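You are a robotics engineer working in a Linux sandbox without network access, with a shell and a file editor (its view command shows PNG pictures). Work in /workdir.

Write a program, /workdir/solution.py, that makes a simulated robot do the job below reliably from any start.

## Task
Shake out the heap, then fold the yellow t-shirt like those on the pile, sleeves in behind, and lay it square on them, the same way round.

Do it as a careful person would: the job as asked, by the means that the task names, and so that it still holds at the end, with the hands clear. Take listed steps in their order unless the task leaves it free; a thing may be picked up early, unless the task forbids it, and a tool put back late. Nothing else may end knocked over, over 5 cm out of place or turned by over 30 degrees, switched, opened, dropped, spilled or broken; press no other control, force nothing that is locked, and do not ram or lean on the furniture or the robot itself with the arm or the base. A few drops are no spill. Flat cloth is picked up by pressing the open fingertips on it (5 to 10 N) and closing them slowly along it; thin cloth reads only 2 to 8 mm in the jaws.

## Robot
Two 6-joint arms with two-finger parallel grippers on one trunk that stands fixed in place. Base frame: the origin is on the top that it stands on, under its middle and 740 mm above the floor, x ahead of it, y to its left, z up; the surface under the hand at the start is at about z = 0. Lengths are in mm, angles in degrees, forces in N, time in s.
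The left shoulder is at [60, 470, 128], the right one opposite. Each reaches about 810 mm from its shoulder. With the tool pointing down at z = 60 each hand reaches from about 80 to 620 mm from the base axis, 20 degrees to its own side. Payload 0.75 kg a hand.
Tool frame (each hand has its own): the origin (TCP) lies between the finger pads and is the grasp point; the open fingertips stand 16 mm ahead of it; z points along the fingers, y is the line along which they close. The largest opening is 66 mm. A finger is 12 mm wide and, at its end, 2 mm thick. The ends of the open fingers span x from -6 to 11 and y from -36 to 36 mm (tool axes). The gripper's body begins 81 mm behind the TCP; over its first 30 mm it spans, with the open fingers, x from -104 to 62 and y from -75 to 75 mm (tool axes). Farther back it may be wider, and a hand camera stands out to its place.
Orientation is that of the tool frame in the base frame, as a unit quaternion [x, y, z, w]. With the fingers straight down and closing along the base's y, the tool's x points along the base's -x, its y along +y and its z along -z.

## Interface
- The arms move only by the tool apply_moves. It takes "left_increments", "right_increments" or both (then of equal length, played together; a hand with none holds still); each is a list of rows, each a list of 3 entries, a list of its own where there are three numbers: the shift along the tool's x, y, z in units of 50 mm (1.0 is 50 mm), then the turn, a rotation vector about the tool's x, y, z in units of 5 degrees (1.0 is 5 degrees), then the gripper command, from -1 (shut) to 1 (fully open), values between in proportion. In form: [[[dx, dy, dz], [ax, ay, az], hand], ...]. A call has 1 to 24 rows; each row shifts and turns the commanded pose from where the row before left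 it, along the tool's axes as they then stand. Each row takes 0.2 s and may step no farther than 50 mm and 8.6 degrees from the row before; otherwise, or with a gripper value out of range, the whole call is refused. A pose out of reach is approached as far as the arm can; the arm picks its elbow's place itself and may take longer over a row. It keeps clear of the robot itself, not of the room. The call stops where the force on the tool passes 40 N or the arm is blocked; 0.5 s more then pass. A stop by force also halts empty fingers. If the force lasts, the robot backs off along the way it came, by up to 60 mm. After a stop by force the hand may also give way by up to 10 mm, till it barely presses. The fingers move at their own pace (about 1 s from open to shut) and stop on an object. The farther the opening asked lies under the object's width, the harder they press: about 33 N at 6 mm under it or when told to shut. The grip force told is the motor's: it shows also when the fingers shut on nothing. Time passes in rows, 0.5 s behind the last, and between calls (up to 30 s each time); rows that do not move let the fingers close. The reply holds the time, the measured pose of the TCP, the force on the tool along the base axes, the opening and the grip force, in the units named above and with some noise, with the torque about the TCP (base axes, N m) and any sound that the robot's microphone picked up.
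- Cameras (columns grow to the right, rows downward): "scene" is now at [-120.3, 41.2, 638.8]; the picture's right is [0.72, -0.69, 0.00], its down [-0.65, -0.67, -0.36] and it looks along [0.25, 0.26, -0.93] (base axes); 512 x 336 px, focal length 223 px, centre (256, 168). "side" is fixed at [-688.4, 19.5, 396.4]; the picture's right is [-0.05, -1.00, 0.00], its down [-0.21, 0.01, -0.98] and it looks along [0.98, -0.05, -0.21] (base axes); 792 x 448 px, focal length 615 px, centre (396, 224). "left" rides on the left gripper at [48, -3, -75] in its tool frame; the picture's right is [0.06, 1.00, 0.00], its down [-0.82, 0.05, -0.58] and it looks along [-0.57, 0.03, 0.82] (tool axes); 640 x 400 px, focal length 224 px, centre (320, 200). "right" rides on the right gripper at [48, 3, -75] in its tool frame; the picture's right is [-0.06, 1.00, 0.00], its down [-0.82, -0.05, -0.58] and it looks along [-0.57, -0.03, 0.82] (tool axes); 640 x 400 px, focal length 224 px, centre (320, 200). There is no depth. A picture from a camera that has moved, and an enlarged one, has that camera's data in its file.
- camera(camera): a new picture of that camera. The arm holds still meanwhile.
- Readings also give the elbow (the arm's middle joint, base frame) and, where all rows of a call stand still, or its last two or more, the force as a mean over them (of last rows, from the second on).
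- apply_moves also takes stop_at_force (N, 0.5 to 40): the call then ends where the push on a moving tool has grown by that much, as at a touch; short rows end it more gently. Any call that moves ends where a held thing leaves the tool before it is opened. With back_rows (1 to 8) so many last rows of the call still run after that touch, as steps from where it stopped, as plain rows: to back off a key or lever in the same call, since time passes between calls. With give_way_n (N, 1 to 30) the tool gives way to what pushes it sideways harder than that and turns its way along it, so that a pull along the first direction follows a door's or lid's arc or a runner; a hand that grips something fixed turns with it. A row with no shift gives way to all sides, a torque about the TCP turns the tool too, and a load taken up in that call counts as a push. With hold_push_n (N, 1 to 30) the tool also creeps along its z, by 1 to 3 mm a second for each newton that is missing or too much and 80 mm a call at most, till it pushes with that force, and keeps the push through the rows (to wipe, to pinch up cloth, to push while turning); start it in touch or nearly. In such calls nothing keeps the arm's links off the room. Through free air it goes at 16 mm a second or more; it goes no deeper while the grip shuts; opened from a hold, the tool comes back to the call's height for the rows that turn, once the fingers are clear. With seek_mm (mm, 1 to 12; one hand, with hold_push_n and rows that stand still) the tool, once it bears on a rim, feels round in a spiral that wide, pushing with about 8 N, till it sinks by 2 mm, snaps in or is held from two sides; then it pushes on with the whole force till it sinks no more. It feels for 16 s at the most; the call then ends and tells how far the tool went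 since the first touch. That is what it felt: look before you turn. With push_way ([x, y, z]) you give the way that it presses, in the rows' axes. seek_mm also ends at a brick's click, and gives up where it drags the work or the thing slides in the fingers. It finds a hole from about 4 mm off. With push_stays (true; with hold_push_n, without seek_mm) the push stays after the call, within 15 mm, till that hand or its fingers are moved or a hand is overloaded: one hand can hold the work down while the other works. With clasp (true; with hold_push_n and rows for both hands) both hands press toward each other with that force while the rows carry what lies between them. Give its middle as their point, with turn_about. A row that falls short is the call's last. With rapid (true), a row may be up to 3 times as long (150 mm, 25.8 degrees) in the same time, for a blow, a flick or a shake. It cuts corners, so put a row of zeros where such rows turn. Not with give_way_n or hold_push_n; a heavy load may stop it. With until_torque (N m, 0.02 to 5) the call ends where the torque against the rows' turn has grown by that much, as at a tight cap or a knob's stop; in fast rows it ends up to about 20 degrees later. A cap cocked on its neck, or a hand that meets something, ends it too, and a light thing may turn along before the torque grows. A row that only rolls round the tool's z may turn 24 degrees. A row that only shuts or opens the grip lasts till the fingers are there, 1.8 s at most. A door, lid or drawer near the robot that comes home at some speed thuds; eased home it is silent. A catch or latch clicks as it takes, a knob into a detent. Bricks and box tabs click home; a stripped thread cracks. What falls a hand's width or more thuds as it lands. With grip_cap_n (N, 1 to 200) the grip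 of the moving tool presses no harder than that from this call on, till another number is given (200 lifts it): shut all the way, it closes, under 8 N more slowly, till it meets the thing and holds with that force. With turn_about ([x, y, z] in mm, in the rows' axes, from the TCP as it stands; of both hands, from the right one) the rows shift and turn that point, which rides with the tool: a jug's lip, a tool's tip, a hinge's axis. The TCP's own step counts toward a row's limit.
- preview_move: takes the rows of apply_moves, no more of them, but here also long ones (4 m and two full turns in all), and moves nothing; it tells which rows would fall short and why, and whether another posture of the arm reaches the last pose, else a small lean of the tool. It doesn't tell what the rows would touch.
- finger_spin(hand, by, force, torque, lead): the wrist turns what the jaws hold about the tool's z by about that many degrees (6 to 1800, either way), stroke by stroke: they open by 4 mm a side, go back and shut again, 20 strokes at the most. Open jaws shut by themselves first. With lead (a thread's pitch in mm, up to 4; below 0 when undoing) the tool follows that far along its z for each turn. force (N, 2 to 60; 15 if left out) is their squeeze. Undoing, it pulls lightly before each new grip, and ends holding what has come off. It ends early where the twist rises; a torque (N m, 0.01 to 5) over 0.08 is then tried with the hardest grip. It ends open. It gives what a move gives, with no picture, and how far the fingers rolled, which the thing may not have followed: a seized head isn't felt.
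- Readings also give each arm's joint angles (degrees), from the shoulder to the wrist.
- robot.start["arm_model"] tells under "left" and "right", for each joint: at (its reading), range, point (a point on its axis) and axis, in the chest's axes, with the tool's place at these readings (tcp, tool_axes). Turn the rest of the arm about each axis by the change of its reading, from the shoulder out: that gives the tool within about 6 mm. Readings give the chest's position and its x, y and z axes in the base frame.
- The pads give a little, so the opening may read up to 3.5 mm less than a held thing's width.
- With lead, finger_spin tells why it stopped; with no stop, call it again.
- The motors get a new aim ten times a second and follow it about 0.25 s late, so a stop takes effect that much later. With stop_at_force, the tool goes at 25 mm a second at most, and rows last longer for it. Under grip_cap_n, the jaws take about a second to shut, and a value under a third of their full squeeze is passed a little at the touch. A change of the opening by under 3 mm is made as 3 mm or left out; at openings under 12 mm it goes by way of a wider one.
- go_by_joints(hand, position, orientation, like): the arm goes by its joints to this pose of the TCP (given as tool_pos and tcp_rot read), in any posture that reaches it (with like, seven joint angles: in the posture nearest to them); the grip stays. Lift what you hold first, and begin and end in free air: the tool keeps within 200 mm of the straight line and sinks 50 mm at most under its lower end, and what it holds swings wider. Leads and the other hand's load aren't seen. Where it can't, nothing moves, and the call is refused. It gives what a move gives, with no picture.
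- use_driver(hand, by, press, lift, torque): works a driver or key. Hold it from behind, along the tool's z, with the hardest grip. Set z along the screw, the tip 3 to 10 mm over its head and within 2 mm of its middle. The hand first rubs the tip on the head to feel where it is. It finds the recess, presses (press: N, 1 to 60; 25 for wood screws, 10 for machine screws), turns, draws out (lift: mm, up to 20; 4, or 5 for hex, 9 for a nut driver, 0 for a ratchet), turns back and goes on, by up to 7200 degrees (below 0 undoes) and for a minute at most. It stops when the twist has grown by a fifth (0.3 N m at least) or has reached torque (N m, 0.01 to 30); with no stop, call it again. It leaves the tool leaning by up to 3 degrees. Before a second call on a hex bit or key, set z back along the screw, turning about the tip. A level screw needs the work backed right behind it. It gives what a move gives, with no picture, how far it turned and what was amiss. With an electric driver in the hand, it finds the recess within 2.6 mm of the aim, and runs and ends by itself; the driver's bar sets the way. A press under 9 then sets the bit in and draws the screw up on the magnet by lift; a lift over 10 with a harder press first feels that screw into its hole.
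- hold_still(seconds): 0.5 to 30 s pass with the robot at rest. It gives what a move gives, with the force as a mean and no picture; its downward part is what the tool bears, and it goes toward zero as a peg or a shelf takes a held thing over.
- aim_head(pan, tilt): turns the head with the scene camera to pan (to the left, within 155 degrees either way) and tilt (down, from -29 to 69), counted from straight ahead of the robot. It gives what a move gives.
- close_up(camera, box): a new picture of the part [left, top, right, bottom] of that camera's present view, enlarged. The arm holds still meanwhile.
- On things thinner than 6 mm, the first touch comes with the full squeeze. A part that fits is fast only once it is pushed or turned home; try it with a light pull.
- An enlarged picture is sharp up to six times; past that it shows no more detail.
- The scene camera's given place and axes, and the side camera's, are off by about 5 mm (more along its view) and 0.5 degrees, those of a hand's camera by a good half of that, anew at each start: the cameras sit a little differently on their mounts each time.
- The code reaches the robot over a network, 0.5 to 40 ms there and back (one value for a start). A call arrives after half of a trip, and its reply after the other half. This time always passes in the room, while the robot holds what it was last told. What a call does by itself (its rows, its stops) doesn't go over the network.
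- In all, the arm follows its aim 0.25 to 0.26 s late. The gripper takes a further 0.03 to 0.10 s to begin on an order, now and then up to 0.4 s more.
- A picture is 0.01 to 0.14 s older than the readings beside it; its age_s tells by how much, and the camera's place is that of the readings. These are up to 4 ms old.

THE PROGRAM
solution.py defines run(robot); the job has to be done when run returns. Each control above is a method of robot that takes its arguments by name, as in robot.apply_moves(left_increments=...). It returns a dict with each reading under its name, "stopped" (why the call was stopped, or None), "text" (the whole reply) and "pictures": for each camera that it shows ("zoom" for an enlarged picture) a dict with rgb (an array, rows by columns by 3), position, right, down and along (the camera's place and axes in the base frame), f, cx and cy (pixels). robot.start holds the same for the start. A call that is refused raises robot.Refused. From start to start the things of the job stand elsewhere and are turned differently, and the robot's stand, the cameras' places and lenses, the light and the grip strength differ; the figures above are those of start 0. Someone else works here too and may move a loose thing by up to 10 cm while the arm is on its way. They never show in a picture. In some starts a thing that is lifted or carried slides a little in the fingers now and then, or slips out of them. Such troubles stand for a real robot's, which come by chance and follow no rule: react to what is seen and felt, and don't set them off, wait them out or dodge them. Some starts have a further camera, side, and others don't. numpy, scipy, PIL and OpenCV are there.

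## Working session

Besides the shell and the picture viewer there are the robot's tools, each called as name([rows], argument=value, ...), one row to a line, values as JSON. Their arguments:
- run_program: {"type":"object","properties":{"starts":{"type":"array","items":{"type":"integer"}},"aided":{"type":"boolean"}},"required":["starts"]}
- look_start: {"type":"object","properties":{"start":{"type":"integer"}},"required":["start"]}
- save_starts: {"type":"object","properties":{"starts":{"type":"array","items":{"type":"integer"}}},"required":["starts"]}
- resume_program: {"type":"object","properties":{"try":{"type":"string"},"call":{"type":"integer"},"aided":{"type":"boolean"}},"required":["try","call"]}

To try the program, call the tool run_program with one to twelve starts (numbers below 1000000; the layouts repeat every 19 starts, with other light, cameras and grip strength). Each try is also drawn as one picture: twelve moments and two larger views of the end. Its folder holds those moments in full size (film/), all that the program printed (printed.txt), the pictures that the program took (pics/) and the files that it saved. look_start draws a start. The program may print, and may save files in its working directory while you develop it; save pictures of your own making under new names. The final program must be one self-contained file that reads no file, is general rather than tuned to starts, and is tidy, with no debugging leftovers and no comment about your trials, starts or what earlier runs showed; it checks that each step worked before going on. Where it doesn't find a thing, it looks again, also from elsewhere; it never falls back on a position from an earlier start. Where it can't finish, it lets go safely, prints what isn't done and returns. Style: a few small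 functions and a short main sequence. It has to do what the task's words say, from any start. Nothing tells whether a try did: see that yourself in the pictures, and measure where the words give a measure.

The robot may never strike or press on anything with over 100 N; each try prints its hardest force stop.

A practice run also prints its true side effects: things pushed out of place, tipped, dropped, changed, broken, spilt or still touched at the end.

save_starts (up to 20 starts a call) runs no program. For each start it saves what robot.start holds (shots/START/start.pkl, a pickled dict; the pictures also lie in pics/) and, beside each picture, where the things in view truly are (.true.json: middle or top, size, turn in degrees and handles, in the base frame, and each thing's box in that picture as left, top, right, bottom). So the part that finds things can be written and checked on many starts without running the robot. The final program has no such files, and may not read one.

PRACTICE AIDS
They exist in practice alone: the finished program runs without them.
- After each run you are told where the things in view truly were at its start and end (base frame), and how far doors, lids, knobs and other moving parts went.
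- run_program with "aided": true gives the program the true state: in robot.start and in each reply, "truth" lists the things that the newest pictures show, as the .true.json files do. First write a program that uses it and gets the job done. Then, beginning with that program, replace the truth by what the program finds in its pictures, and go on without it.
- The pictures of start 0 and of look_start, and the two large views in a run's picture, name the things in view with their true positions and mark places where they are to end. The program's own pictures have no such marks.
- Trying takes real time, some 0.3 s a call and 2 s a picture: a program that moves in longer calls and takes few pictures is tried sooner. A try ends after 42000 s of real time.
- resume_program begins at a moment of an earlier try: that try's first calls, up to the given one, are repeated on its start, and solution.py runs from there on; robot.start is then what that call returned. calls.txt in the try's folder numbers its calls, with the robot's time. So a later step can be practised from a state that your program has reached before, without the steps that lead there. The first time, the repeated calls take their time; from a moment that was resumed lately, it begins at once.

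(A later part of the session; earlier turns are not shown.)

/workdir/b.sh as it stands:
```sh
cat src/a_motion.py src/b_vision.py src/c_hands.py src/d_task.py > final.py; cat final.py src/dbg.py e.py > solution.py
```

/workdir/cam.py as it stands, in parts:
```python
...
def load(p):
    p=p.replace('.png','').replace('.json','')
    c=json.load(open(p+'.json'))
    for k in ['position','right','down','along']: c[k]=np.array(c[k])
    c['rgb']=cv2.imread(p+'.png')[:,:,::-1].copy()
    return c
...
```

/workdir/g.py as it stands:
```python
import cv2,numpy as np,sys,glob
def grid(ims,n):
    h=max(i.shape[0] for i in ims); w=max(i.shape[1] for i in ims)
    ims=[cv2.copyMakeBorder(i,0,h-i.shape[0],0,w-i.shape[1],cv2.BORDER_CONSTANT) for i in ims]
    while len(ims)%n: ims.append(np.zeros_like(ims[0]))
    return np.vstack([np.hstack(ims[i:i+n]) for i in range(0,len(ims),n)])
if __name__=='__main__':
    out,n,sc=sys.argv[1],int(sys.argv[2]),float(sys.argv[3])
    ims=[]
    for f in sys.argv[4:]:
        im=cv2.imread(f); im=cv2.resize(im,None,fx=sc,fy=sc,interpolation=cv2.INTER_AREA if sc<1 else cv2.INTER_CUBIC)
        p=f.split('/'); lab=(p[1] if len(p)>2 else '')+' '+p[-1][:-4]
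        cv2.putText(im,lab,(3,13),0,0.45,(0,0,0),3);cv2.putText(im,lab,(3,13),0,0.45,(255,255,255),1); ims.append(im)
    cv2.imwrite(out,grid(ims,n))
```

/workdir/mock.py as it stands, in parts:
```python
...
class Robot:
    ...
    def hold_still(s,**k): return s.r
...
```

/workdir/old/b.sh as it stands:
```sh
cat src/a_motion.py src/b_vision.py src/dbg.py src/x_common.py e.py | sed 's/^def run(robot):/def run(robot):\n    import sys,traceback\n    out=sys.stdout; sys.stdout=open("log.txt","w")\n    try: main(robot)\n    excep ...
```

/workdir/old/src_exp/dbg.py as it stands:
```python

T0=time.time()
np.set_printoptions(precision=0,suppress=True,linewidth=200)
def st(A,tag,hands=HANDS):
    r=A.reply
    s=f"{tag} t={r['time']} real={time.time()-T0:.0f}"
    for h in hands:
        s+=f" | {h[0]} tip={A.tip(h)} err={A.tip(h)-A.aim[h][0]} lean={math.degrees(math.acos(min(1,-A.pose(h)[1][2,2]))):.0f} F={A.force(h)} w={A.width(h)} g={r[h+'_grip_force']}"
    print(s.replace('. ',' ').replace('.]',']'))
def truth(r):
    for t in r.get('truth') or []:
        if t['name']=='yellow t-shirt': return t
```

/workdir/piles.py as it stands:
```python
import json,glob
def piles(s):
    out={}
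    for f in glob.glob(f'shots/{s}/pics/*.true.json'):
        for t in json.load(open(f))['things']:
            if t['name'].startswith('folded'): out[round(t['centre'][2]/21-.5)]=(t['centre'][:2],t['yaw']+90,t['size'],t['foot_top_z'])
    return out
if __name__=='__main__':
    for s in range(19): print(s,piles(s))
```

```bash
cd /workdir && cat src/dbg.py; cat e.py; cat ev.py; cat flow.sh; cat ed.py
```

```text
# ---------------- debug hooks (not part of the final program)
import time,sys,traceback,pickle
T0=time.time(); DBG={'n':0,'limit':165,'stage':'','data':[]}
np.set_printoptions(precision=0,suppress=True,linewidth=200)
class TimeUp(Exception): pass
def _f(x):
    if isinstance(x,np.ndarray): return '('+','.join(_f(v) for v in x.ravel())+')' if x.size<7 else f'<{x.shape}>'
    if isinstance(x,(float,np.floating)): return f'{x:.2f}' if abs(x)<1.5 else f'{x:.0f}'
    if isinstance(x,dict): return '{'+' '.join(f'{k[0]}:{_f(v)}' for k,v in x.items())+'}' if len(x)<4 else '{..}'
    if isinstance(x,(list,tuple)): return '['+' '.join(_f(v) for v in x)+']'
    if isinstance(x,Outline): return f'<a={x.angle:.0f} {x.near:.0f}..{x.far:.0f} L={x.length:.0f}>'
    if isinstance(x,(Arms,Eyes)): return ''
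    return str(x)
def st(A,tag=''):
    r=A.reply; s=f"      {tag} t={r['time']} real={time.time()-T0:.0f}"
    for h in HANDS: s+=f" | {h[0]} {_f(A.tip(h))} e{_f((A.tip(h)-A.commanded[h][0]).astype(int))} ln={math.degrees(math.acos(min(1,-A.pose(h)[1][2,2]))):.0f} F{_f(np.array(r[h+'_wrist_force']).astype(int))} w={A.width(h)} g={r[h+'_grip_force']:.0f}"
    print(s+(' STOP '+r['stopped'][:70] if r['stopped'] else ''))
def truth(r):
    for t in r.get('truth') or []:
        if t['name']=='yellow t-shirt': return t
def _send(self,path,f=Arms.send):
    if self.reply['time']>DBG['limit']: raise TimeUp()
    r=f(self,path); DBG['A']=self; st(self,DBG['stage'])
    if 'out of reach' in self.reply.get('text',''): print('  !! short',re.search('out of reach.*',self.reply['text'])[0][45:])
    if DBG['stage']=='fold_onto_pile' and self.holding():
        DBG['k']=DBG.get('k',0)+1
        for c in HANDS+(('side',) if 'side' in self.robot.start['pictures'] else ()):
            q=self.robot.camera(camera=c); cv2.imwrite(f"x{DBG['k']}_{c}.png",q['pictures'][c]['rgb'][...,::-1])
    return r
Arms.send=_send
def _edges(self,s,f=Outline.edges):
    r=f(self,s)
    if DBG['stage'].startswith('fold'): print('w%.0f:%.0f'%(s,np.ptp(r)),end=' ')
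    return r
Outline.edges=_edges
def _look(self,f=Eyes.look):
    f(self); DBG['n']+=1; name=f"p{DBG['n']:02d}_{DBG['stage']}"; DBG['E']=self
    cv2.imwrite(name+'.png',self.plan[...,::-1])
    r=self.robot.camera(camera='scene'); t=truth(r); A=DBG.get('A')
    DBG['data'].append(dict(name=name,truth=r.get('truth'),tips=A and {h:A.tip(h) for h in HANDS},offset=self.offset,cam=self.view['position'],pile=self.pile))
    print('   LOOK',name,t and _f([t.get(k) for k in ('own_corners','neck','lies_open','top_z')]))
Eyes.look=_look
def _wrap(name,stage):
    f=globals()[name]
    def g(*a,**k):
        old=DBG['stage']
        if stage: DBG['stage']=name; print('>',name,'t=',DBG['A'].reply['time'] if 'A' in DBG else 0)
        if name=='pinch': print('  pinch',_f(list(a)),k or '')
        try: r=f(*a,**k)
        finally: DBG['stage']=old
        if r is not None and not isinstance(r,Arms): print('  =',name,_f(r))
        return r
    globals()[name]=g
for _n in 'calibrate pick_up take_by_ends drape next_hold lay_face_up change_hands fold_sides_under fold_onto_pile overhang put_down take_back'.split():
    if _n in globals(): _wrap(_n,True)
for _n in 'pinch fit_draped as_pile fingertip_in lies_flat collar_of shows_print body_of'.split():
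    if _n in globals(): _wrap(_n,False)
def _wr(hand,tip,axes,other=None,f=within_reach):
    r=f(hand,tip,axes,other)
    if not possible(hand,tip,r[None],other)[0]: print('  !! no posture',hand,_f(tip))
    return r
within_reach=_wr
def zside(robot,name,x0,x1,y0,y1,z,cam='side'):
    if cam not in robot.start['pictures'] and cam=='side' and not DBG.get('side'): return
    pic=robot.camera(camera=cam)['pictures'][cam]; uv=project(pic,[(x,y,zz) for x in (x0,x1) for y in (y0,y1) for zz in (0,z)]); h,w=pic['rgb'].shape[:2]
    p=robot.close_up(camera=cam,box=[int(v) for v in (*np.maximum(uv.min(0),0),*np.minimum(uv.max(0),[w,h]))])['pictures']['zoom']; cv2.imwrite(name+'.png',p['rgb'][...,::-1])
main=run
def run(robot):
    out=sys.stdout; sys.stdout=open('log.txt','w')
    try:
        main(robot)
        c=DBG['E'].pile[0]
        zside(robot,'end_top',c[0]-170,c[0]+170,c[1]-170,c[1]+170,60,'scene'); zside(robot,'end_side',c[0]-170,c[0]+170,c[1]-170,c[1]+170,100)
    except Exception: traceback.print_exc(file=sys.stdout); print(traceback.format_exc()[-100:],file=out)
    finally: sys.stdout.close(); sys.stdout=out; pickle.dump(DBG['data'],open('data.pkl','wb'))

"""rectified end views against the true pile; python3 ev.py RUN"""
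import sys,glob,pickle,os,json
from final import *
from g import grid
from piles import piles
np.set_printoptions(precision=0,suppress=True,linewidth=200)
ims=[]
for d in [d for r in sys.argv[1].split(',') for d in sorted(glob.glob(f'runs/{r}_start*'),key=lambda d:int(d.split('start')[-1]))]:
    s=int(d.split('start')[-1]); D=pickle.load(open(d+'/data.pkl','rb'))
    for o in [o for o in D if 'overhang' in o['name'] or 'neat' in o['name']]:
        c,a=o['pile']; F=np.array([toward(a),toward(a+90)]); cam=o['cam']+o['offset']
        pl=cv2.imread(f"{d}/{o['name']}.png")
        S,T=np.meshgrid(np.arange(170,-170,-1.),np.arange(160,-160,-1.),indexing='ij'); P=c+np.stack([S,T],-1)@F
        P=cam[:2]+(P-cam[:2])*(cam[2]-4)/(cam[2]-52); uv=((GRID[0,0]-P)/2)[...,::-1].astype(np.float32)
        im=cv2.remap(pl,uv,None,cv2.INTER_CUBIC); px=lambda q:(int(160-q[1]),int(170-q[0]))
        cv2.rectangle(im,px((122,107)),px((-122,-107)),(255,0,0),1); txt=''
        if o['truth']:
            t=[t for t in o['truth'] if t['name']=='yellow t-shirt'][0]; p=[t for t in o['truth'] if t['name'].startswith('folded') and t['centre'][2]>20]
            c0,a0=piles(s%19).get(1,([56,-199],15))[:2]; F0=np.array([toward(a0),toward(a0+90)]); rel=lambda q:F0@(np.array(q[:2])-c0)
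            C=np.array([rel(q) for q in t['corners']]); C=C[np.argsort(np.arctan2(C[:,1],C[:,0]))]
            print(d[5:8],s,'seen',rel(c),'moved',p and (rel(p[0]['centre']),p[0]['yaw']+90-a0),'NR,FR,FL,NL',*C,'neck',rel(t['neck']),t['neck'][2],'hem',*[rel(q) for q in t['own_corners'][:2]],'top',t['top_z'],'ctr',rel(t['centre']))
            for q in C: cv2.circle(im,px(q),3,(0,0,255),1)
        cv2.putText(im,f'{d[5:8]}/{s} {o["name"][:3]}',(3,14),0,.55,(160,0,160),2); ims.append(im)
cv2.imwrite('v/a.png',grid(ims,min(len(ims),6 if len(ims)>8 else 4)))
for d in $(ls -d runs/$1_start* | sort -t t -k3 -n); do echo "== ${d#*start}: $(grep -E '^>|Starting|Not done|= overhang|!! short' $d/log.txt | grep -vE 'next_hold|put_down|calibrate|> overhang' | sed 's/^w[0-9].*Starting/Starting/; s/^> //; s/ t= /@/; s/\.[0-9]$//; s/Starting over:/!!/; s/take_by_ends/ends/; s/lay_face_up/LAY/; s/change_hands/swap/; s/fold_sides_under/U/; s/fold_onto_pile/X/' | cut -c1-70 | tr '\n' ' ')"; done
def sub(f,*pairs):
    p='/workdir/src/'+f+'.py'; s=open(p).read()
    for a,b in zip(pairs[::2],pairs[1::2]):
        assert s.count(a)==1,(s.count(a),a); s=s.replace(a,b)
    open(p,'w').write(s)
def func(f,name,new,indent=''):
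    """replace a whole def"""
    import re
    p='/workdir/src/'+f+'.py'; s=open(p).read()
    i=s.index(f'\n{indent}def {name}(')+1
    m=re.search(r'\n\n+(?= {0,%d}\S)'%len(indent),s[i:])
    j=i+m.start() if m else len(s.rstrip('\n'))
    open(p,'w').write(s[:i]+new.strip('\n')+s[j:] if new else s[:i]+s[j:].lstrip('\n'))
```

```bash
cd /workdir && python3 ev.py 021 && sh flow.sh 021 && ls runs/021_start17 runs/021_start17/film && cat runs/021_start17/printed.txt | tail -5 && sed -n '/> fold_sides_under/,$p' runs/021_start17/log.txt | cut -c1-220
```

```text
021 0 seen [3. 3.] moved (array([-2., -0.]), 1.0) NR,FR,FL,NL [ -98. -103.] [ 110. -121.] [117. 114.] [-109.   94.] neck [144.  -1.] 21.0 hem [93. 59.] [114. -28.] top 80.0 ctr [11.  8.]
021 3 seen [2. 1.] moved (array([-10.,   4.]), -2.0) NR,FR,FL,NL [-136. -107.] [  90. -127.] [ 92. 117.] [-110.  110.] neck [107. -25.] 42.0 hem [100.  85.] [ 89. -63.] top 74.0 ctr [-15.  -7.]
021 4 seen [ 4. -2.] moved (array([-30.,  -5.]), -12.0) NR,FR,FL,NL [-115. -106.] [  90. -149.] [116.  99.] [-111.   95.] neck [121. -25.] 22.0 hem [104.  85.] [ 97. -70.] top 79.0 ctr [  3. -11.]
021 7 seen [ 1. -7.] moved (array([-1., -0.]), 0.0) NR,FR,FL,NL [-132. -100.] [  95. -133.] [112.  97.] [-110.  101.] neck [123. -17.] 42.0 hem [103.  70.] [ 78. -87.] top 75.0 ctr [-9. -7.]
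021 8 seen [-6. -4.] moved (array([-14.,   3.]), 0.0) NR,FR,FL,NL [-123. -112.] [ 110. -103.] [ 83. 128.] [-119.   96.] neck [111.  -1.] 37.0 hem [91. 52.] [ 82. -63.] top 71.0 ctr [-15.  -4.]
021 11 seen [-1. -5.] moved (array([0., 0.]), 0.0) NR,FR,FL,NL [-130. -104.] [  72. -126.] [ 93. 104.] [-118.  103.] neck [124.  -3.] 51.0 hem [63. 44.] [ 81. -14.] top 86.0 ctr [-20.   7.]
021 17 seen [-2.  3.] moved (array([0., 0.]), 0.0) NR,FR,FL,NL [-109. -105.] [  97. -115.] [ 96. 110.] [-112.  105.] neck [141.  -1.] 49.0 hem [90. 37.] [ 95. -49.] top 81.0 ctr [-5.  4.]
021 18 seen [-3. -5.] moved (array([0., 0.]), 0.0) NR,FR,FL,NL [-108. -109.] [ 115. -126.] [ 88. 129.] [-115.   90.] neck [128. -10.] 30.0 hem [ 94. 106.] [ 84. -20.] top 77.0 ctr [ 2. -6.]
== 0: pick_up@8 ends@17 drape@49 LAY@65 U@81   = overhang 14 
== 1: pick_up@8 ends@18 drape@51 ends@68 drape@82 drape@97 LAY@112 U@128 !! the shirt slipped out of the fingers. pick_up@154 
== 2: pick_up@8 ends@17 drape@67 ends@85 drape@100 LAY@116 swap@138 
== 3: pick_up@7 ends@16 drape@48 LAY@64 U@81   = overhang 24 
== 4: pick_up@8 ends@17 drape@49 LAY@64 U@80   = overhang 37 
== 5: pick_up@8 ends@16 drape@68 ends@85 drape@101 ends@118 drape@132 drape@147 LAY@163 
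== 7: pick_up@8 ends@17 drape@49 drape@64 LAY@80 U@95   = overhang 24 
== 8: pick_up@8 ends@17 drape@49 LAY@66 U@82   = overhang 21 
== 9: pick_up@8 ends@17 drape@49 ends@67 drape@83 drape@97 LAY@113   !! short n: row 1 (row 1: the arm would meet the robot's body; short   !! short n: row 1 (row 1: the arm would meet the robot's body; short   !! short n: row 1 (row 1: the arm would meet the robot's body; short   !! short n: row 1 (row 1: the arm would meet the robot's body; short   !! short n: row 1 (row 1: the arm would meet the robot's body; short   !! short n: row 1 (row 1: the arm would meet the robot's body; short   !! short n: row 1 (row 1: the arm would meet the robot's body; short   !! short n: row 1 (row 1: the arm would meet the robot's body; short swap@139 
== 11: pick_up@8 ends@17 drape@50 drape@66 LAY@82 U@97   = overhang 16 
== 17: pick_up@8 ends@17 drape@48 drape@63 LAY@79 U@95   = overhang 21 
== 18: pick_up@7 ends@16 drape@47 LAY@63 U@79   = overhang 21 
runs/021_start17:
calls.txt
data.pkl
end_side.png
end_top.png
film
film.png
log.txt
p01_calibrate.png
p02_pick_up.png
p03_take_by_ends.png
p04_take_by_ends.png
p05_next_hold.png
p06_next_hold.png
p07_lay_face_up.png
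p08_fold_sides_under.png
p09_fold_onto_pile.png
p10_overhang.png
pics
printed.txt
solution.py
x1_left.png
x1_right.png
x1_side.png
x2_left.png
x2_right.png
x2_side.png
x3_left.png
x3_right.png
x3_side.png
x4_left.png
x4_right.png
x4_side.png

runs/021_start17/film:
00_0s.png
01_12s.png
02_18s.png
03_32s.png
04_49s.png
05_57s.png
06_73s.png
07_85s.png
08_101s.png
09_113s.png
10_134s.png
11_135s.png
> fold_sides_under t= 95.2
  = collar_of [107 2]
  pinch [ {l:[(559,61) (-1.00,-0.10)] r:[(118,30) (1.00,0.10)]}] 
      fold_sides_under t=98.9 real=2104 | l (562,60,11) e(2,-1,9) ln=31 F(0,-1,14) w=40.0 g=2 | r (119,30,9) e(0,0,7) ln=0 F(1,4,17) w=37.7 g=0
      fold_sides_under t=100.7 real=2163 | l (564,63,10) e(5,2,7) ln=31 F(-12,13,10) w=2.8 g=20 | r (118,32,8) e(0,2,4) ln=1 F(0,3,8) w=2.5 g=5
      fold_sides_under t=105.2 real=2309 | l (612,286,198) e(0,-3,-7) ln=29 F(-7,2,-2) w=2.3 g=20 | r (167,235,201) e(4,-2,-12) ln=49 F(-4,-21,-5) w=2.5 g=5
      fold_sides_under t=108.6 real=2428 | l (618,20,14) e(2,5,4) ln=46 F(-9,11,9) w=2.3 g=20 | r (159,16,8) e(-3,0,-10) ln=1 F(2,15,3) w=2.5 g=5
   LOOK p08_fold_sides_under [[[203 114 2] [167 62 2] [534 171 17] [518 93 1.00]] [644 106 2] 0.53 30]
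w428:206 > fold_onto_pile t= 108.6
      fold_onto_pile t=113.1 real=2556 | l (356,438,203) e(5,-1,-11) ln=1 F(6,0,0) w=23.5 g=0 | r (326,-398,173) e(-4,1,-12) ln=2 F(0,0,-5) w=23.5 g=0
   LOOK p09_fold_onto_pile [[[203 114 2] [169 65 2] [533 172 17] [518 93 1.00]] [640 102 2] 0.53 29]
  = as_pile [(185,-244) 28]
w184:192 w216:196 w247:200 w278:202 w310:204 w341:204 w373:208 w404:208 w435:208 w467:206 w498:206 w529:204 w561:198 w592:198 w398:208   pinch [ {l:[(392,195) (0.03,-1.00)] r:[(397,37) (-0.03,1.00)]} 1.00] {'least_lean':
      fold_onto_pile t=116.7 real=2591 | l (395,197,3) e(2,1,-1) ln=20 F(1,0,5) w=65.3 g=0 | r (396,40,19) e(-1,3,15) ln=24 F(3,2,19) w=66.0 g=1
      fold_onto_pile t=118.4 real=2669 | l (396,196,0.55) e(3,0,0) ln=20 F(3,-1,7) w=7.6 g=3 | r (393,42,17) e(-4,4,8) ln=24 F(1,5,11) w=6.0 g=4
      fold_onto_pile t=123.9 real=2850 | l (290,-62,152) e(0,3,-11) ln=19 F(-6,12,-4) w=3.2 g=18 | r (362,-205,169) e(1,3,-11) ln=19 F(9,7,1) w=3.9 g=20
      fold_onto_pile t=124.7 real=2875 | l (289,-94,152) e(1,3,-11) ln=19 F(-6,15,-5) w=3.2 g=18 | r (363,-236,168) e(0,3,-12) ln=19 F(8,6,1) w=3.9 g=20
      fold_onto_pile t=128.4 real=2982 | l (64,-219,50) e(6,2,-9) ln=39 F(-1,17,0) w=3.2 g=18 | r (131,-364,76) e(-2,0,0) ln=5 F(6,6,2) w=3.7 g=20
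> overhang t= 128.4
      overhang t=133.9 real=3132 | l (334,393,212) e(-1,-3,-3) ln=3 F(-5,0,-4) w=29.2 g=0 | r (314,-397,187) e(-6,0,-2) ln=1 F(-7,0,-4) w=29.7 g=0
      overhang t=134.6 real=3151 | l (345,438,215) e(-4,-1,0) ln=0 F(-6,0,-4) w=29.2 g=0 | r (323,-400,182) e(-6,0,-2) ln=1 F(-8,-1,-3) w=29.7 g=0
   LOOK p10_overhang [[[250 -171 47] [295 -245 46] [206 -198 58] [231 -254 49]] [313 -181 49] 0.31 81]
  = overhang 21
The shirt lies folded on the pile.
```

View /workdir/v/a.png

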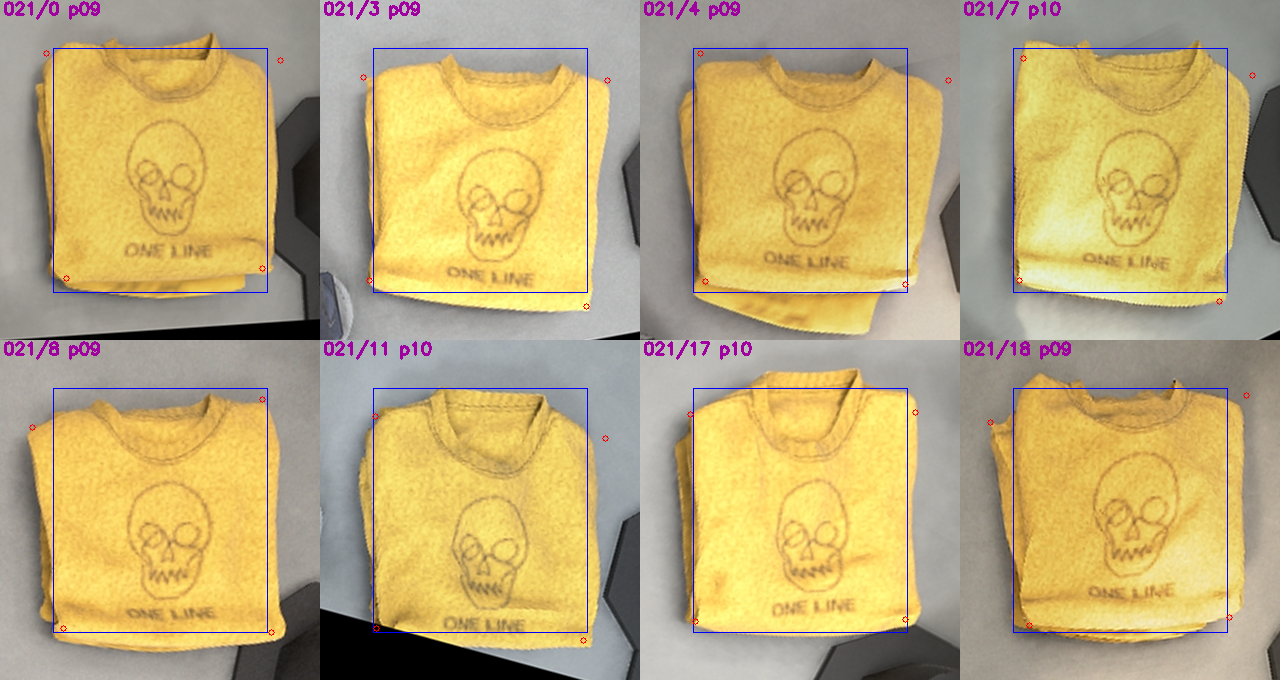

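```bash
cd /workdir && cat runs/021_start17/printed.txt | tail -20; python3 -c "
import cv2
for f in ['film.png','film/11_135s.png','end_side.png','end_top.png']:
    print(f,cv2.imread('runs/021_start17/'+f).shape)"; cat piles.py; cat g.py; cat sh.py
```

```text
film.png (1000, 1280, 3)
film/11_135s.png (400, 640, 3)
end_side.png (448, 792, 3)
end_top.png (336, 512, 3)
import json,glob
def piles(s):
    out={}
    for f in glob.glob(f'shots/{s}/pics/*.true.json'):
        for t in json.load(open(f))['things']:
            if t['name'].startswith('folded'): out[round(t['centre'][2]/21-.5)]=(t['centre'][:2],t['yaw']+90,t['size'],t['foot_top_z'])
    return out
if __name__=='__main__':
    for s in range(19): print(s,piles(s))
import cv2,numpy as np,sys,glob
def grid(ims,n):
    h=max(i.shape[0] for i in ims); w=max(i.shape[1] for i in ims)
    ims=[cv2.copyMakeBorder(i,0,h-i.shape[0],0,w-i.shape[1],cv2.BORDER_CONSTANT) for i in ims]
    while len(ims)%n: ims.append(np.zeros_like(ims[0]))
    return np.vstack([np.hstack(ims[i:i+n]) for i in range(0,len(ims),n)])
if __name__=='__main__':
    out,n,sc=sys.argv[1],int(sys.argv[2]),float(sys.argv[3])
    ims=[]
    for f in sys.argv[4:]:
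        im=cv2.imread(f); im=cv2.resize(im,None,fx=sc,fy=sc,interpolation=cv2.INTER_AREA if sc<1 else cv2.INTER_CUBIC)
        p=f.split('/'); lab=(p[1] if len(p)>2 else '')+' '+p[-1][:-4]
        cv2.putText(im,lab,(3,13),0,0.45,(0,0,0),3);cv2.putText(im,lab,(3,13),0,0.45,(255,255,255),1); ims.append(im)
    cv2.imwrite(out,grid(ims,n))
"""python3 sh.py run starts names scale ncols [crop]: plan pictures cropped to the work zone"""
import sys,cv2,numpy as np,os,glob
from g import grid
run,starts,names,sc,n=sys.argv[1],sys.argv[2].split(','),sys.argv[3].split(','),float(sys.argv[4]),int(sys.argv[5])
c=eval(sys.argv[6]) if len(sys.argv)>6 else (30,370,60,410)
if starts==['all']: starts=sorted([d.split('start')[-1] for d in glob.glob(f'runs/{run}_start*')],key=int)
ims=[]
for s in starts:
    for f in sorted(set(sum([glob.glob(f'runs/{run}_start{s}/{nm}.png') for nm in names],[]))):
        im=cv2.resize(cv2.imread(f)[c[0]:c[1],c[2]:c[3]],None,fx=sc,fy=sc,interpolation=cv2.INTER_AREA)
        cv2.putText(im,f'{s} {os.path.basename(f)[:9]}',(3,im.shape[0]-5),0,0.45,(160,0,160),1); ims.append(im)
cv2.imwrite('v/a.png',grid(ims,n)); print(len(ims))
```

View /workdir/runs/021_start17/film.png

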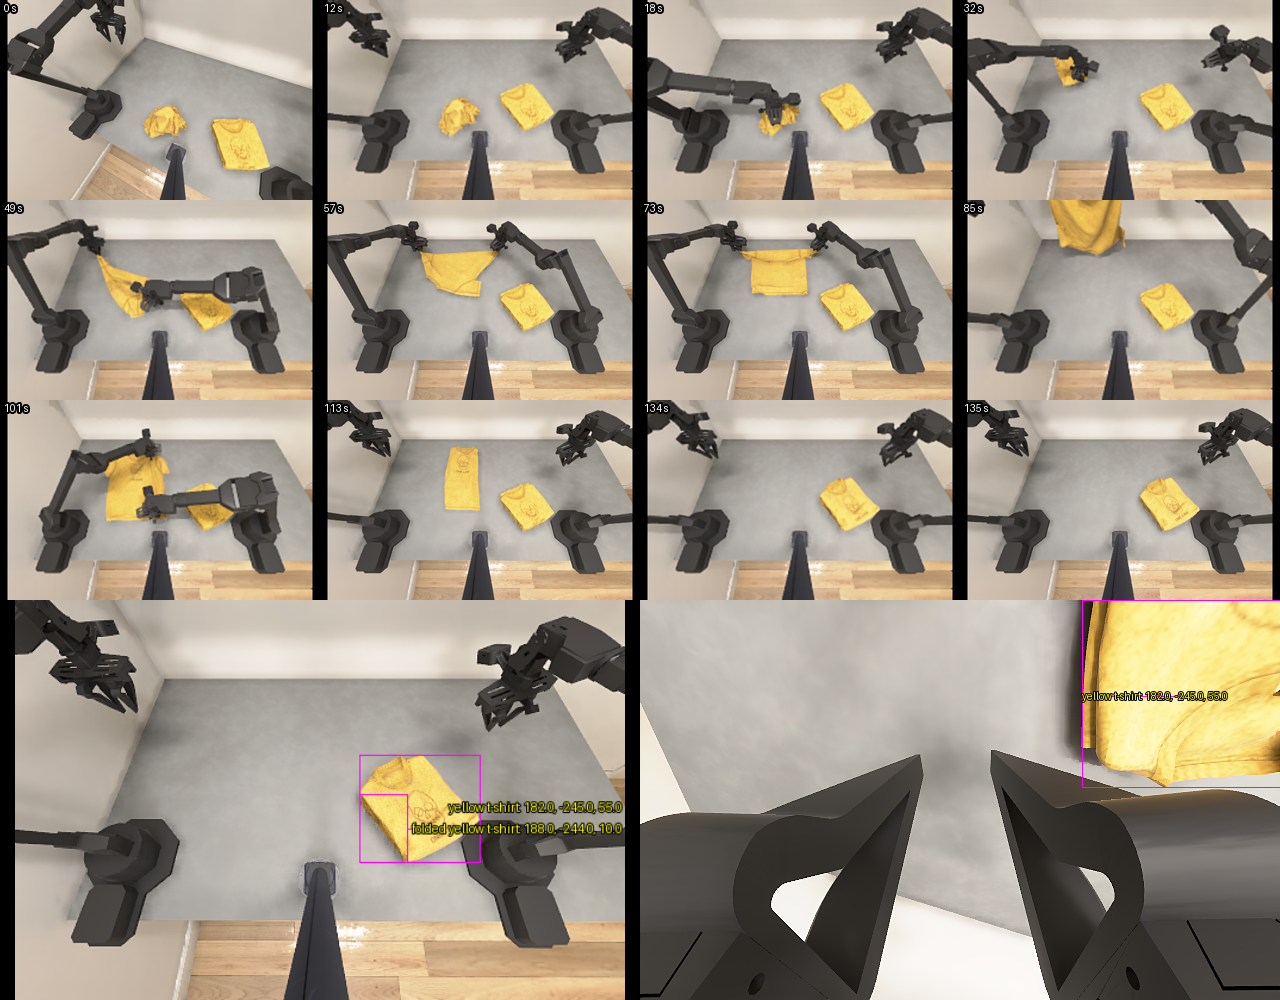

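```bash
cd /workdir && cp solution.py /tmp/sol021.py && cat > solution.py <<'E'
def run(robot):
    robot.hold_still(seconds=0.5)
    raise RuntimeError("probe only")
E
python3 piles.py; python3 g.py v/a.png 2 1 runs/021_start17/end_side.png runs/021_start17/end_top.png runs/021_start17/x4_side.png runs/021_start17/x3_side.png
```

```text
0 {1: ([76.0, -247.0], -5.0, [215.0, 244.0, 21.0], [21.0, 41.0]), 0: ([85.0, -249.0], -7.0, [215.0, 244.0, 21.0], [-2.0, 22.0])}
1 {1: ([97.0, -203.0], 17.0, [215.0, 244.0, 21.0], [21.0, 41.0]), 0: ([106.0, -190.0], 14.0, [215.0, 244.0, 21.0], [-2.0, 22.0])}
2 {1: ([236.0, -209.0], -13.0, [215.0, 244.0, 21.0], [21.0, 41.0]), 0: ([246.0, -212.0], -15.0, [215.0, 244.0, 21.0], [-2.0, 22.0])}
3 {1: ([105.0, -199.0], -11.0, [215.0, 244.0, 21.0], [21.0, 41.0]), 0: ([114.0, -203.0], -13.0, [215.0, 244.0, 21.0], [-2.0, 22.0])}
4 {1: ([161.0, -214.0], -14.0, [215.0, 244.0, 21.0], [21.0, 41.0]), 0: ([171.0, -216.0], -17.0, [215.0, 244.0, 21.0], [-2.0, 22.0])}
5 {1: ([178.0, -237.0], 7.0, [215.0, 244.0, 21.0], [21.0, 41.0]), 0: ([190.0, -228.0], 4.0, [215.0, 244.0, 21.0], [-2.0, 22.0])}
6 {1: ([124.0, -218.0], -11.0, [215.0, 244.0, 21.0], [21.0, 41.0]), 0: ([133.0, -222.0], -13.0, [215.0, 244.0, 21.0], [-2.0, 22.0])}
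7 {1: ([134.0, -231.0], -26.0, [215.0, 244.0, 21.0], [21.0, 41.0]), 0: ([144.0, -226.0], -28.0, [215.0, 244.0, 21.0], [-2.0, 22.0])}
8 {1: ([179.0, -234.0], 11.0, [215.0, 244.0, 21.0], [21.0, 41.0]), 0: ([190.0, -221.0], 9.0, [215.0, 244.0, 21.0], [-2.0, 22.0])}
9 {1: ([183.0, -229.0], -5.0, [215.0, 244.0, 21.0], [21.0, 41.0]), 0: ([192.0, -230.0], -7.0, [215.0, 244.0, 21.0], [-2.0, 22.0])}
10 {1: ([191.0, -227.0], 1.0, [215.0, 244.0, 21.0], [21.0, 41.0]), 0: ([199.0, -222.0], -1.0, [215.0, 244.0, 21.0], [-2.0, 22.0])}
11 {}
12 {1: ([99.0, -213.0], 16.0, [215.0, 244.0, 21.0], [21.0, 41.0]), 0: ([109.0, -200.0], 14.0, [215.0, 244.0, 21.0], [-2.0, 22.0])}
13 {1: ([78.0, -207.0], -2.0, [215.0, 244.0, 21.0], [21.0, 41.0])}
14 {1: ([208.0, -207.0], 0.0, [215.0, 244.0, 21.0], [21.0, 41.0]), 0: ([217.0, -204.0], -2.0, [215.0, 244.0, 21.0], [-2.0, 22.0])}
15 {1: ([201.0, -215.0], -1.0, [215.0, 244.0, 21.0], [21.0, 41.0]), 0: ([210.0, -213.0], -4.0, [215.0, 244.0, 21.0], [-2.0, 22.0])}
16 {1: ([135.0, -215.0], -7.0, [215.0, 244.0, 21.0], [21.0, 41.0]), 0: ([144.0, -218.0], -9.0, [215.0, 244.0, 21.0], [-2.0, 22.0])}
17 {1: ([188.0, -246.0], 28.0, [215.0, 244.0, 21.0], [21.0, 41.0]), 0: ([188.0, -244.0], 28.0, [215.0, 244.0, 21.0], [-2.0, 22.0])}
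18 {1: ([248.0, -218.0], -10.0, [215.0, 244.0, 21.0], [21.0, 41.0]), 0: ([258.0, -222.0], -13.0, [215.0, 244.0, 21.0], [-2.0, 22.0])}
```

run_program(starts=[17], aided=true)

```text
start 17: the program crashed; ended at 1 s after 1 calls; force stops 0; side effects: none; picture: runs/022_start17/film.png
truly, at the start (base frame, mm): yellow t-shirt middle [129.0, 112.0, 36.0], its own corners (two of the hem, then the upper outer ends) [[56.0, 116.0, 3.0], [141.0, 133.0, 20.0], [145.0, 11.0, 1.0], [75.0, 189.0, 1.0]], the middle of its top edge [221.0, 64.0, 3.0], 17% lying open; folded yellow t-shirt middle [188.0, -246.0, 31.0], turned -62.0 degrees; folded yellow t-shirt middle [188.0, -244.0, 10.0], turned -62.0 degrees
truly, at the end (base frame, mm): yellow t-shirt middle [129.0, 112.0, 36.0], its own corners (two of the hem, then the upper outer ends) [[56.0, 116.0, 3.0], [141.0, 133.0, 20.0], [145.0, 11.0, 1.0], [75.0, 189.0, 1.0]], the middle of its top edge [221.0, 64.0, 3.0], 17% lying open; folded yellow t-shirt middle [188.0, -246.0, 31.0], turned -62.0 degrees; folded yellow t-shirt middle [188.0, -244.0, 10.0], turned -62.0 degrees
Traceback (most recent call last):
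  File "solution.py", line 3, in run
    raise RuntimeError("probe only")
RuntimeError: probe only
```

View /workdir/v/a.png

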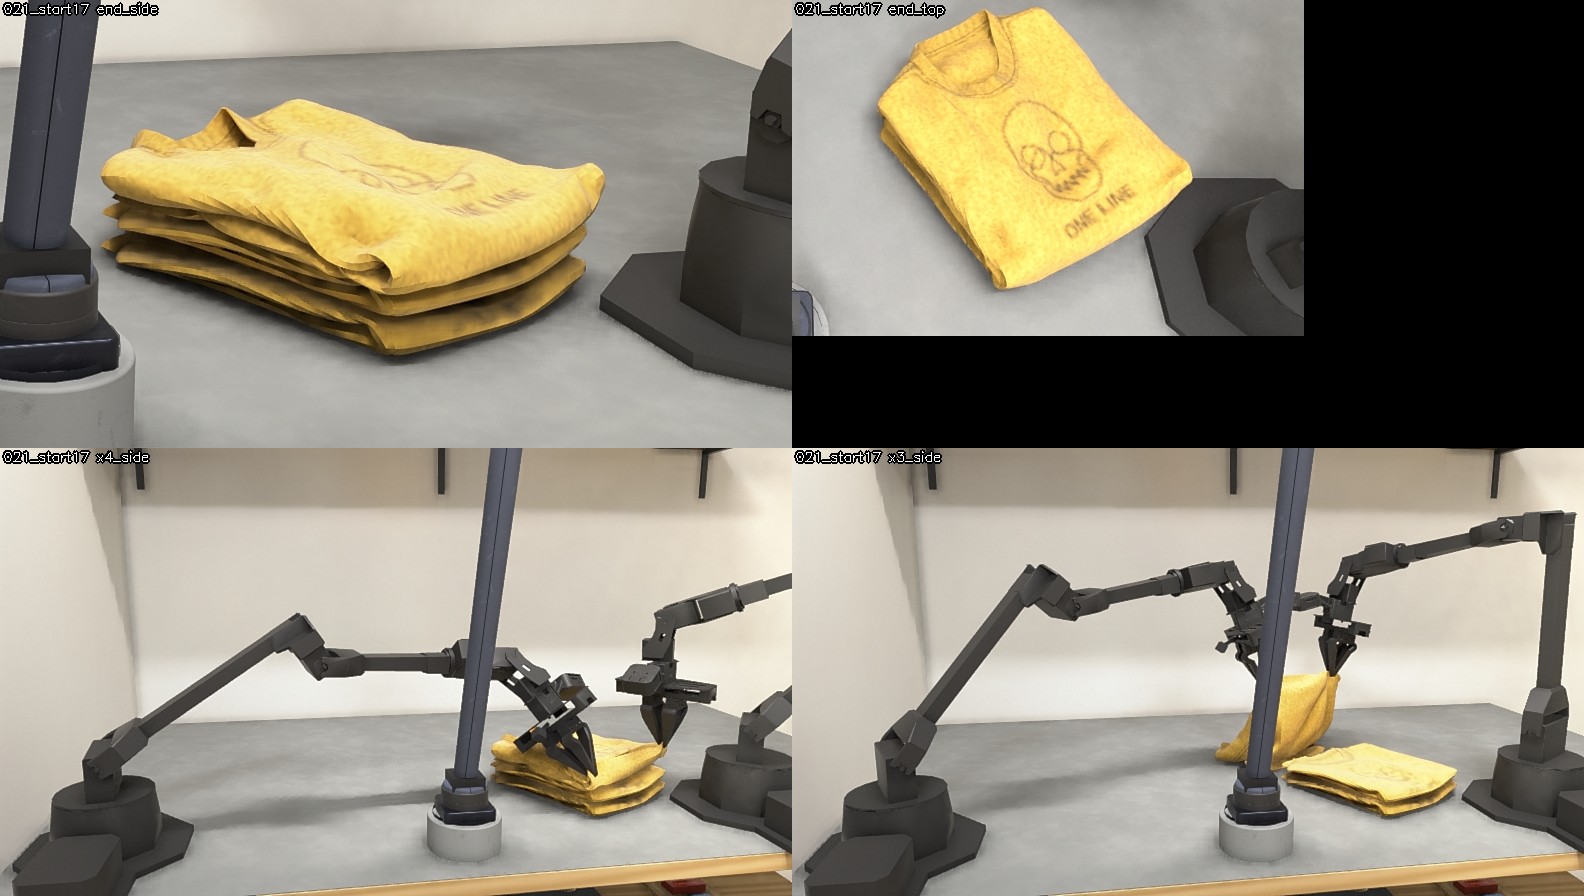

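```bash
cd /workdir && sh b.sh; ls runs/021_start*/end_side.png; python3 g.py v/a.png 2 0.8 runs/021_start*/end_side.png; python3 - <<'E'
import pickle
for s in (0,8,17):
    D=pickle.load(open(f'runs/021_start{s}/data.pkl','rb'))
    print(s,[t for t in D[-1]['truth'] if t['name']=='yellow t-shirt'][0])
E
```

```text
runs/021_start0/end_side.png
runs/021_start11/end_side.png
runs/021_start17/end_side.png
runs/021_start18/end_side.png
runs/021_start3/end_side.png
runs/021_start4/end_side.png
runs/021_start7/end_side.png
runs/021_start8/end_side.png
0 {'name': 'yellow t-shirt', 'centre': [88.0, -240.0, 53.0], 'corners': [[-31.0, -341.0, 64.0], [175.0, -377.0, 24.0], [202.0, -144.0, 47.0], [-24.0, -144.0, 51.0]], 'top_z': 80.0, 'own_corners': [[174.0, -196.0, 47.0], [187.0, -285.0, 46.0], [141.0, -237.0, 58.0], [144.0, -270.0, 47.0]], 'lies_open': 0.31, 'neck': [219.0, -261.0, 21.0]}
8 {'name': 'yellow t-shirt', 'centre': [165.0, -241.0, 51.0], 'corners': [[44.0, -162.0, 60.0], [80.0, -367.0, 70.0], [307.0, -314.0, 52.0], [236.0, -93.0, 41.0]], 'top_z': 71.0, 'own_corners': [[258.0, -166.0, 49.0], [271.0, -280.0, 51.0], [197.0, -187.0, 54.0], [226.0, -237.0, 47.0]], 'lies_open': 0.31, 'neck': [288.0, -214.0, 37.0]}
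17 {'name': 'yellow t-shirt', 'centre': [182.0, -245.0, 55.0], 'corners': [[40.0, -206.0, 53.0], [141.0, -390.0, 65.0], [328.0, -302.0, 43.0], [221.0, -104.0, 58.0]], 'top_z': 81.0, 'own_corners': [[250.0, -171.0, 47.0], [295.0, -245.0, 46.0], [206.0, -198.0, 58.0], [231.0, -254.0, 49.0]], 'lies_open': 0.31, 'neck': [313.0, -181.0, 49.0]}
```

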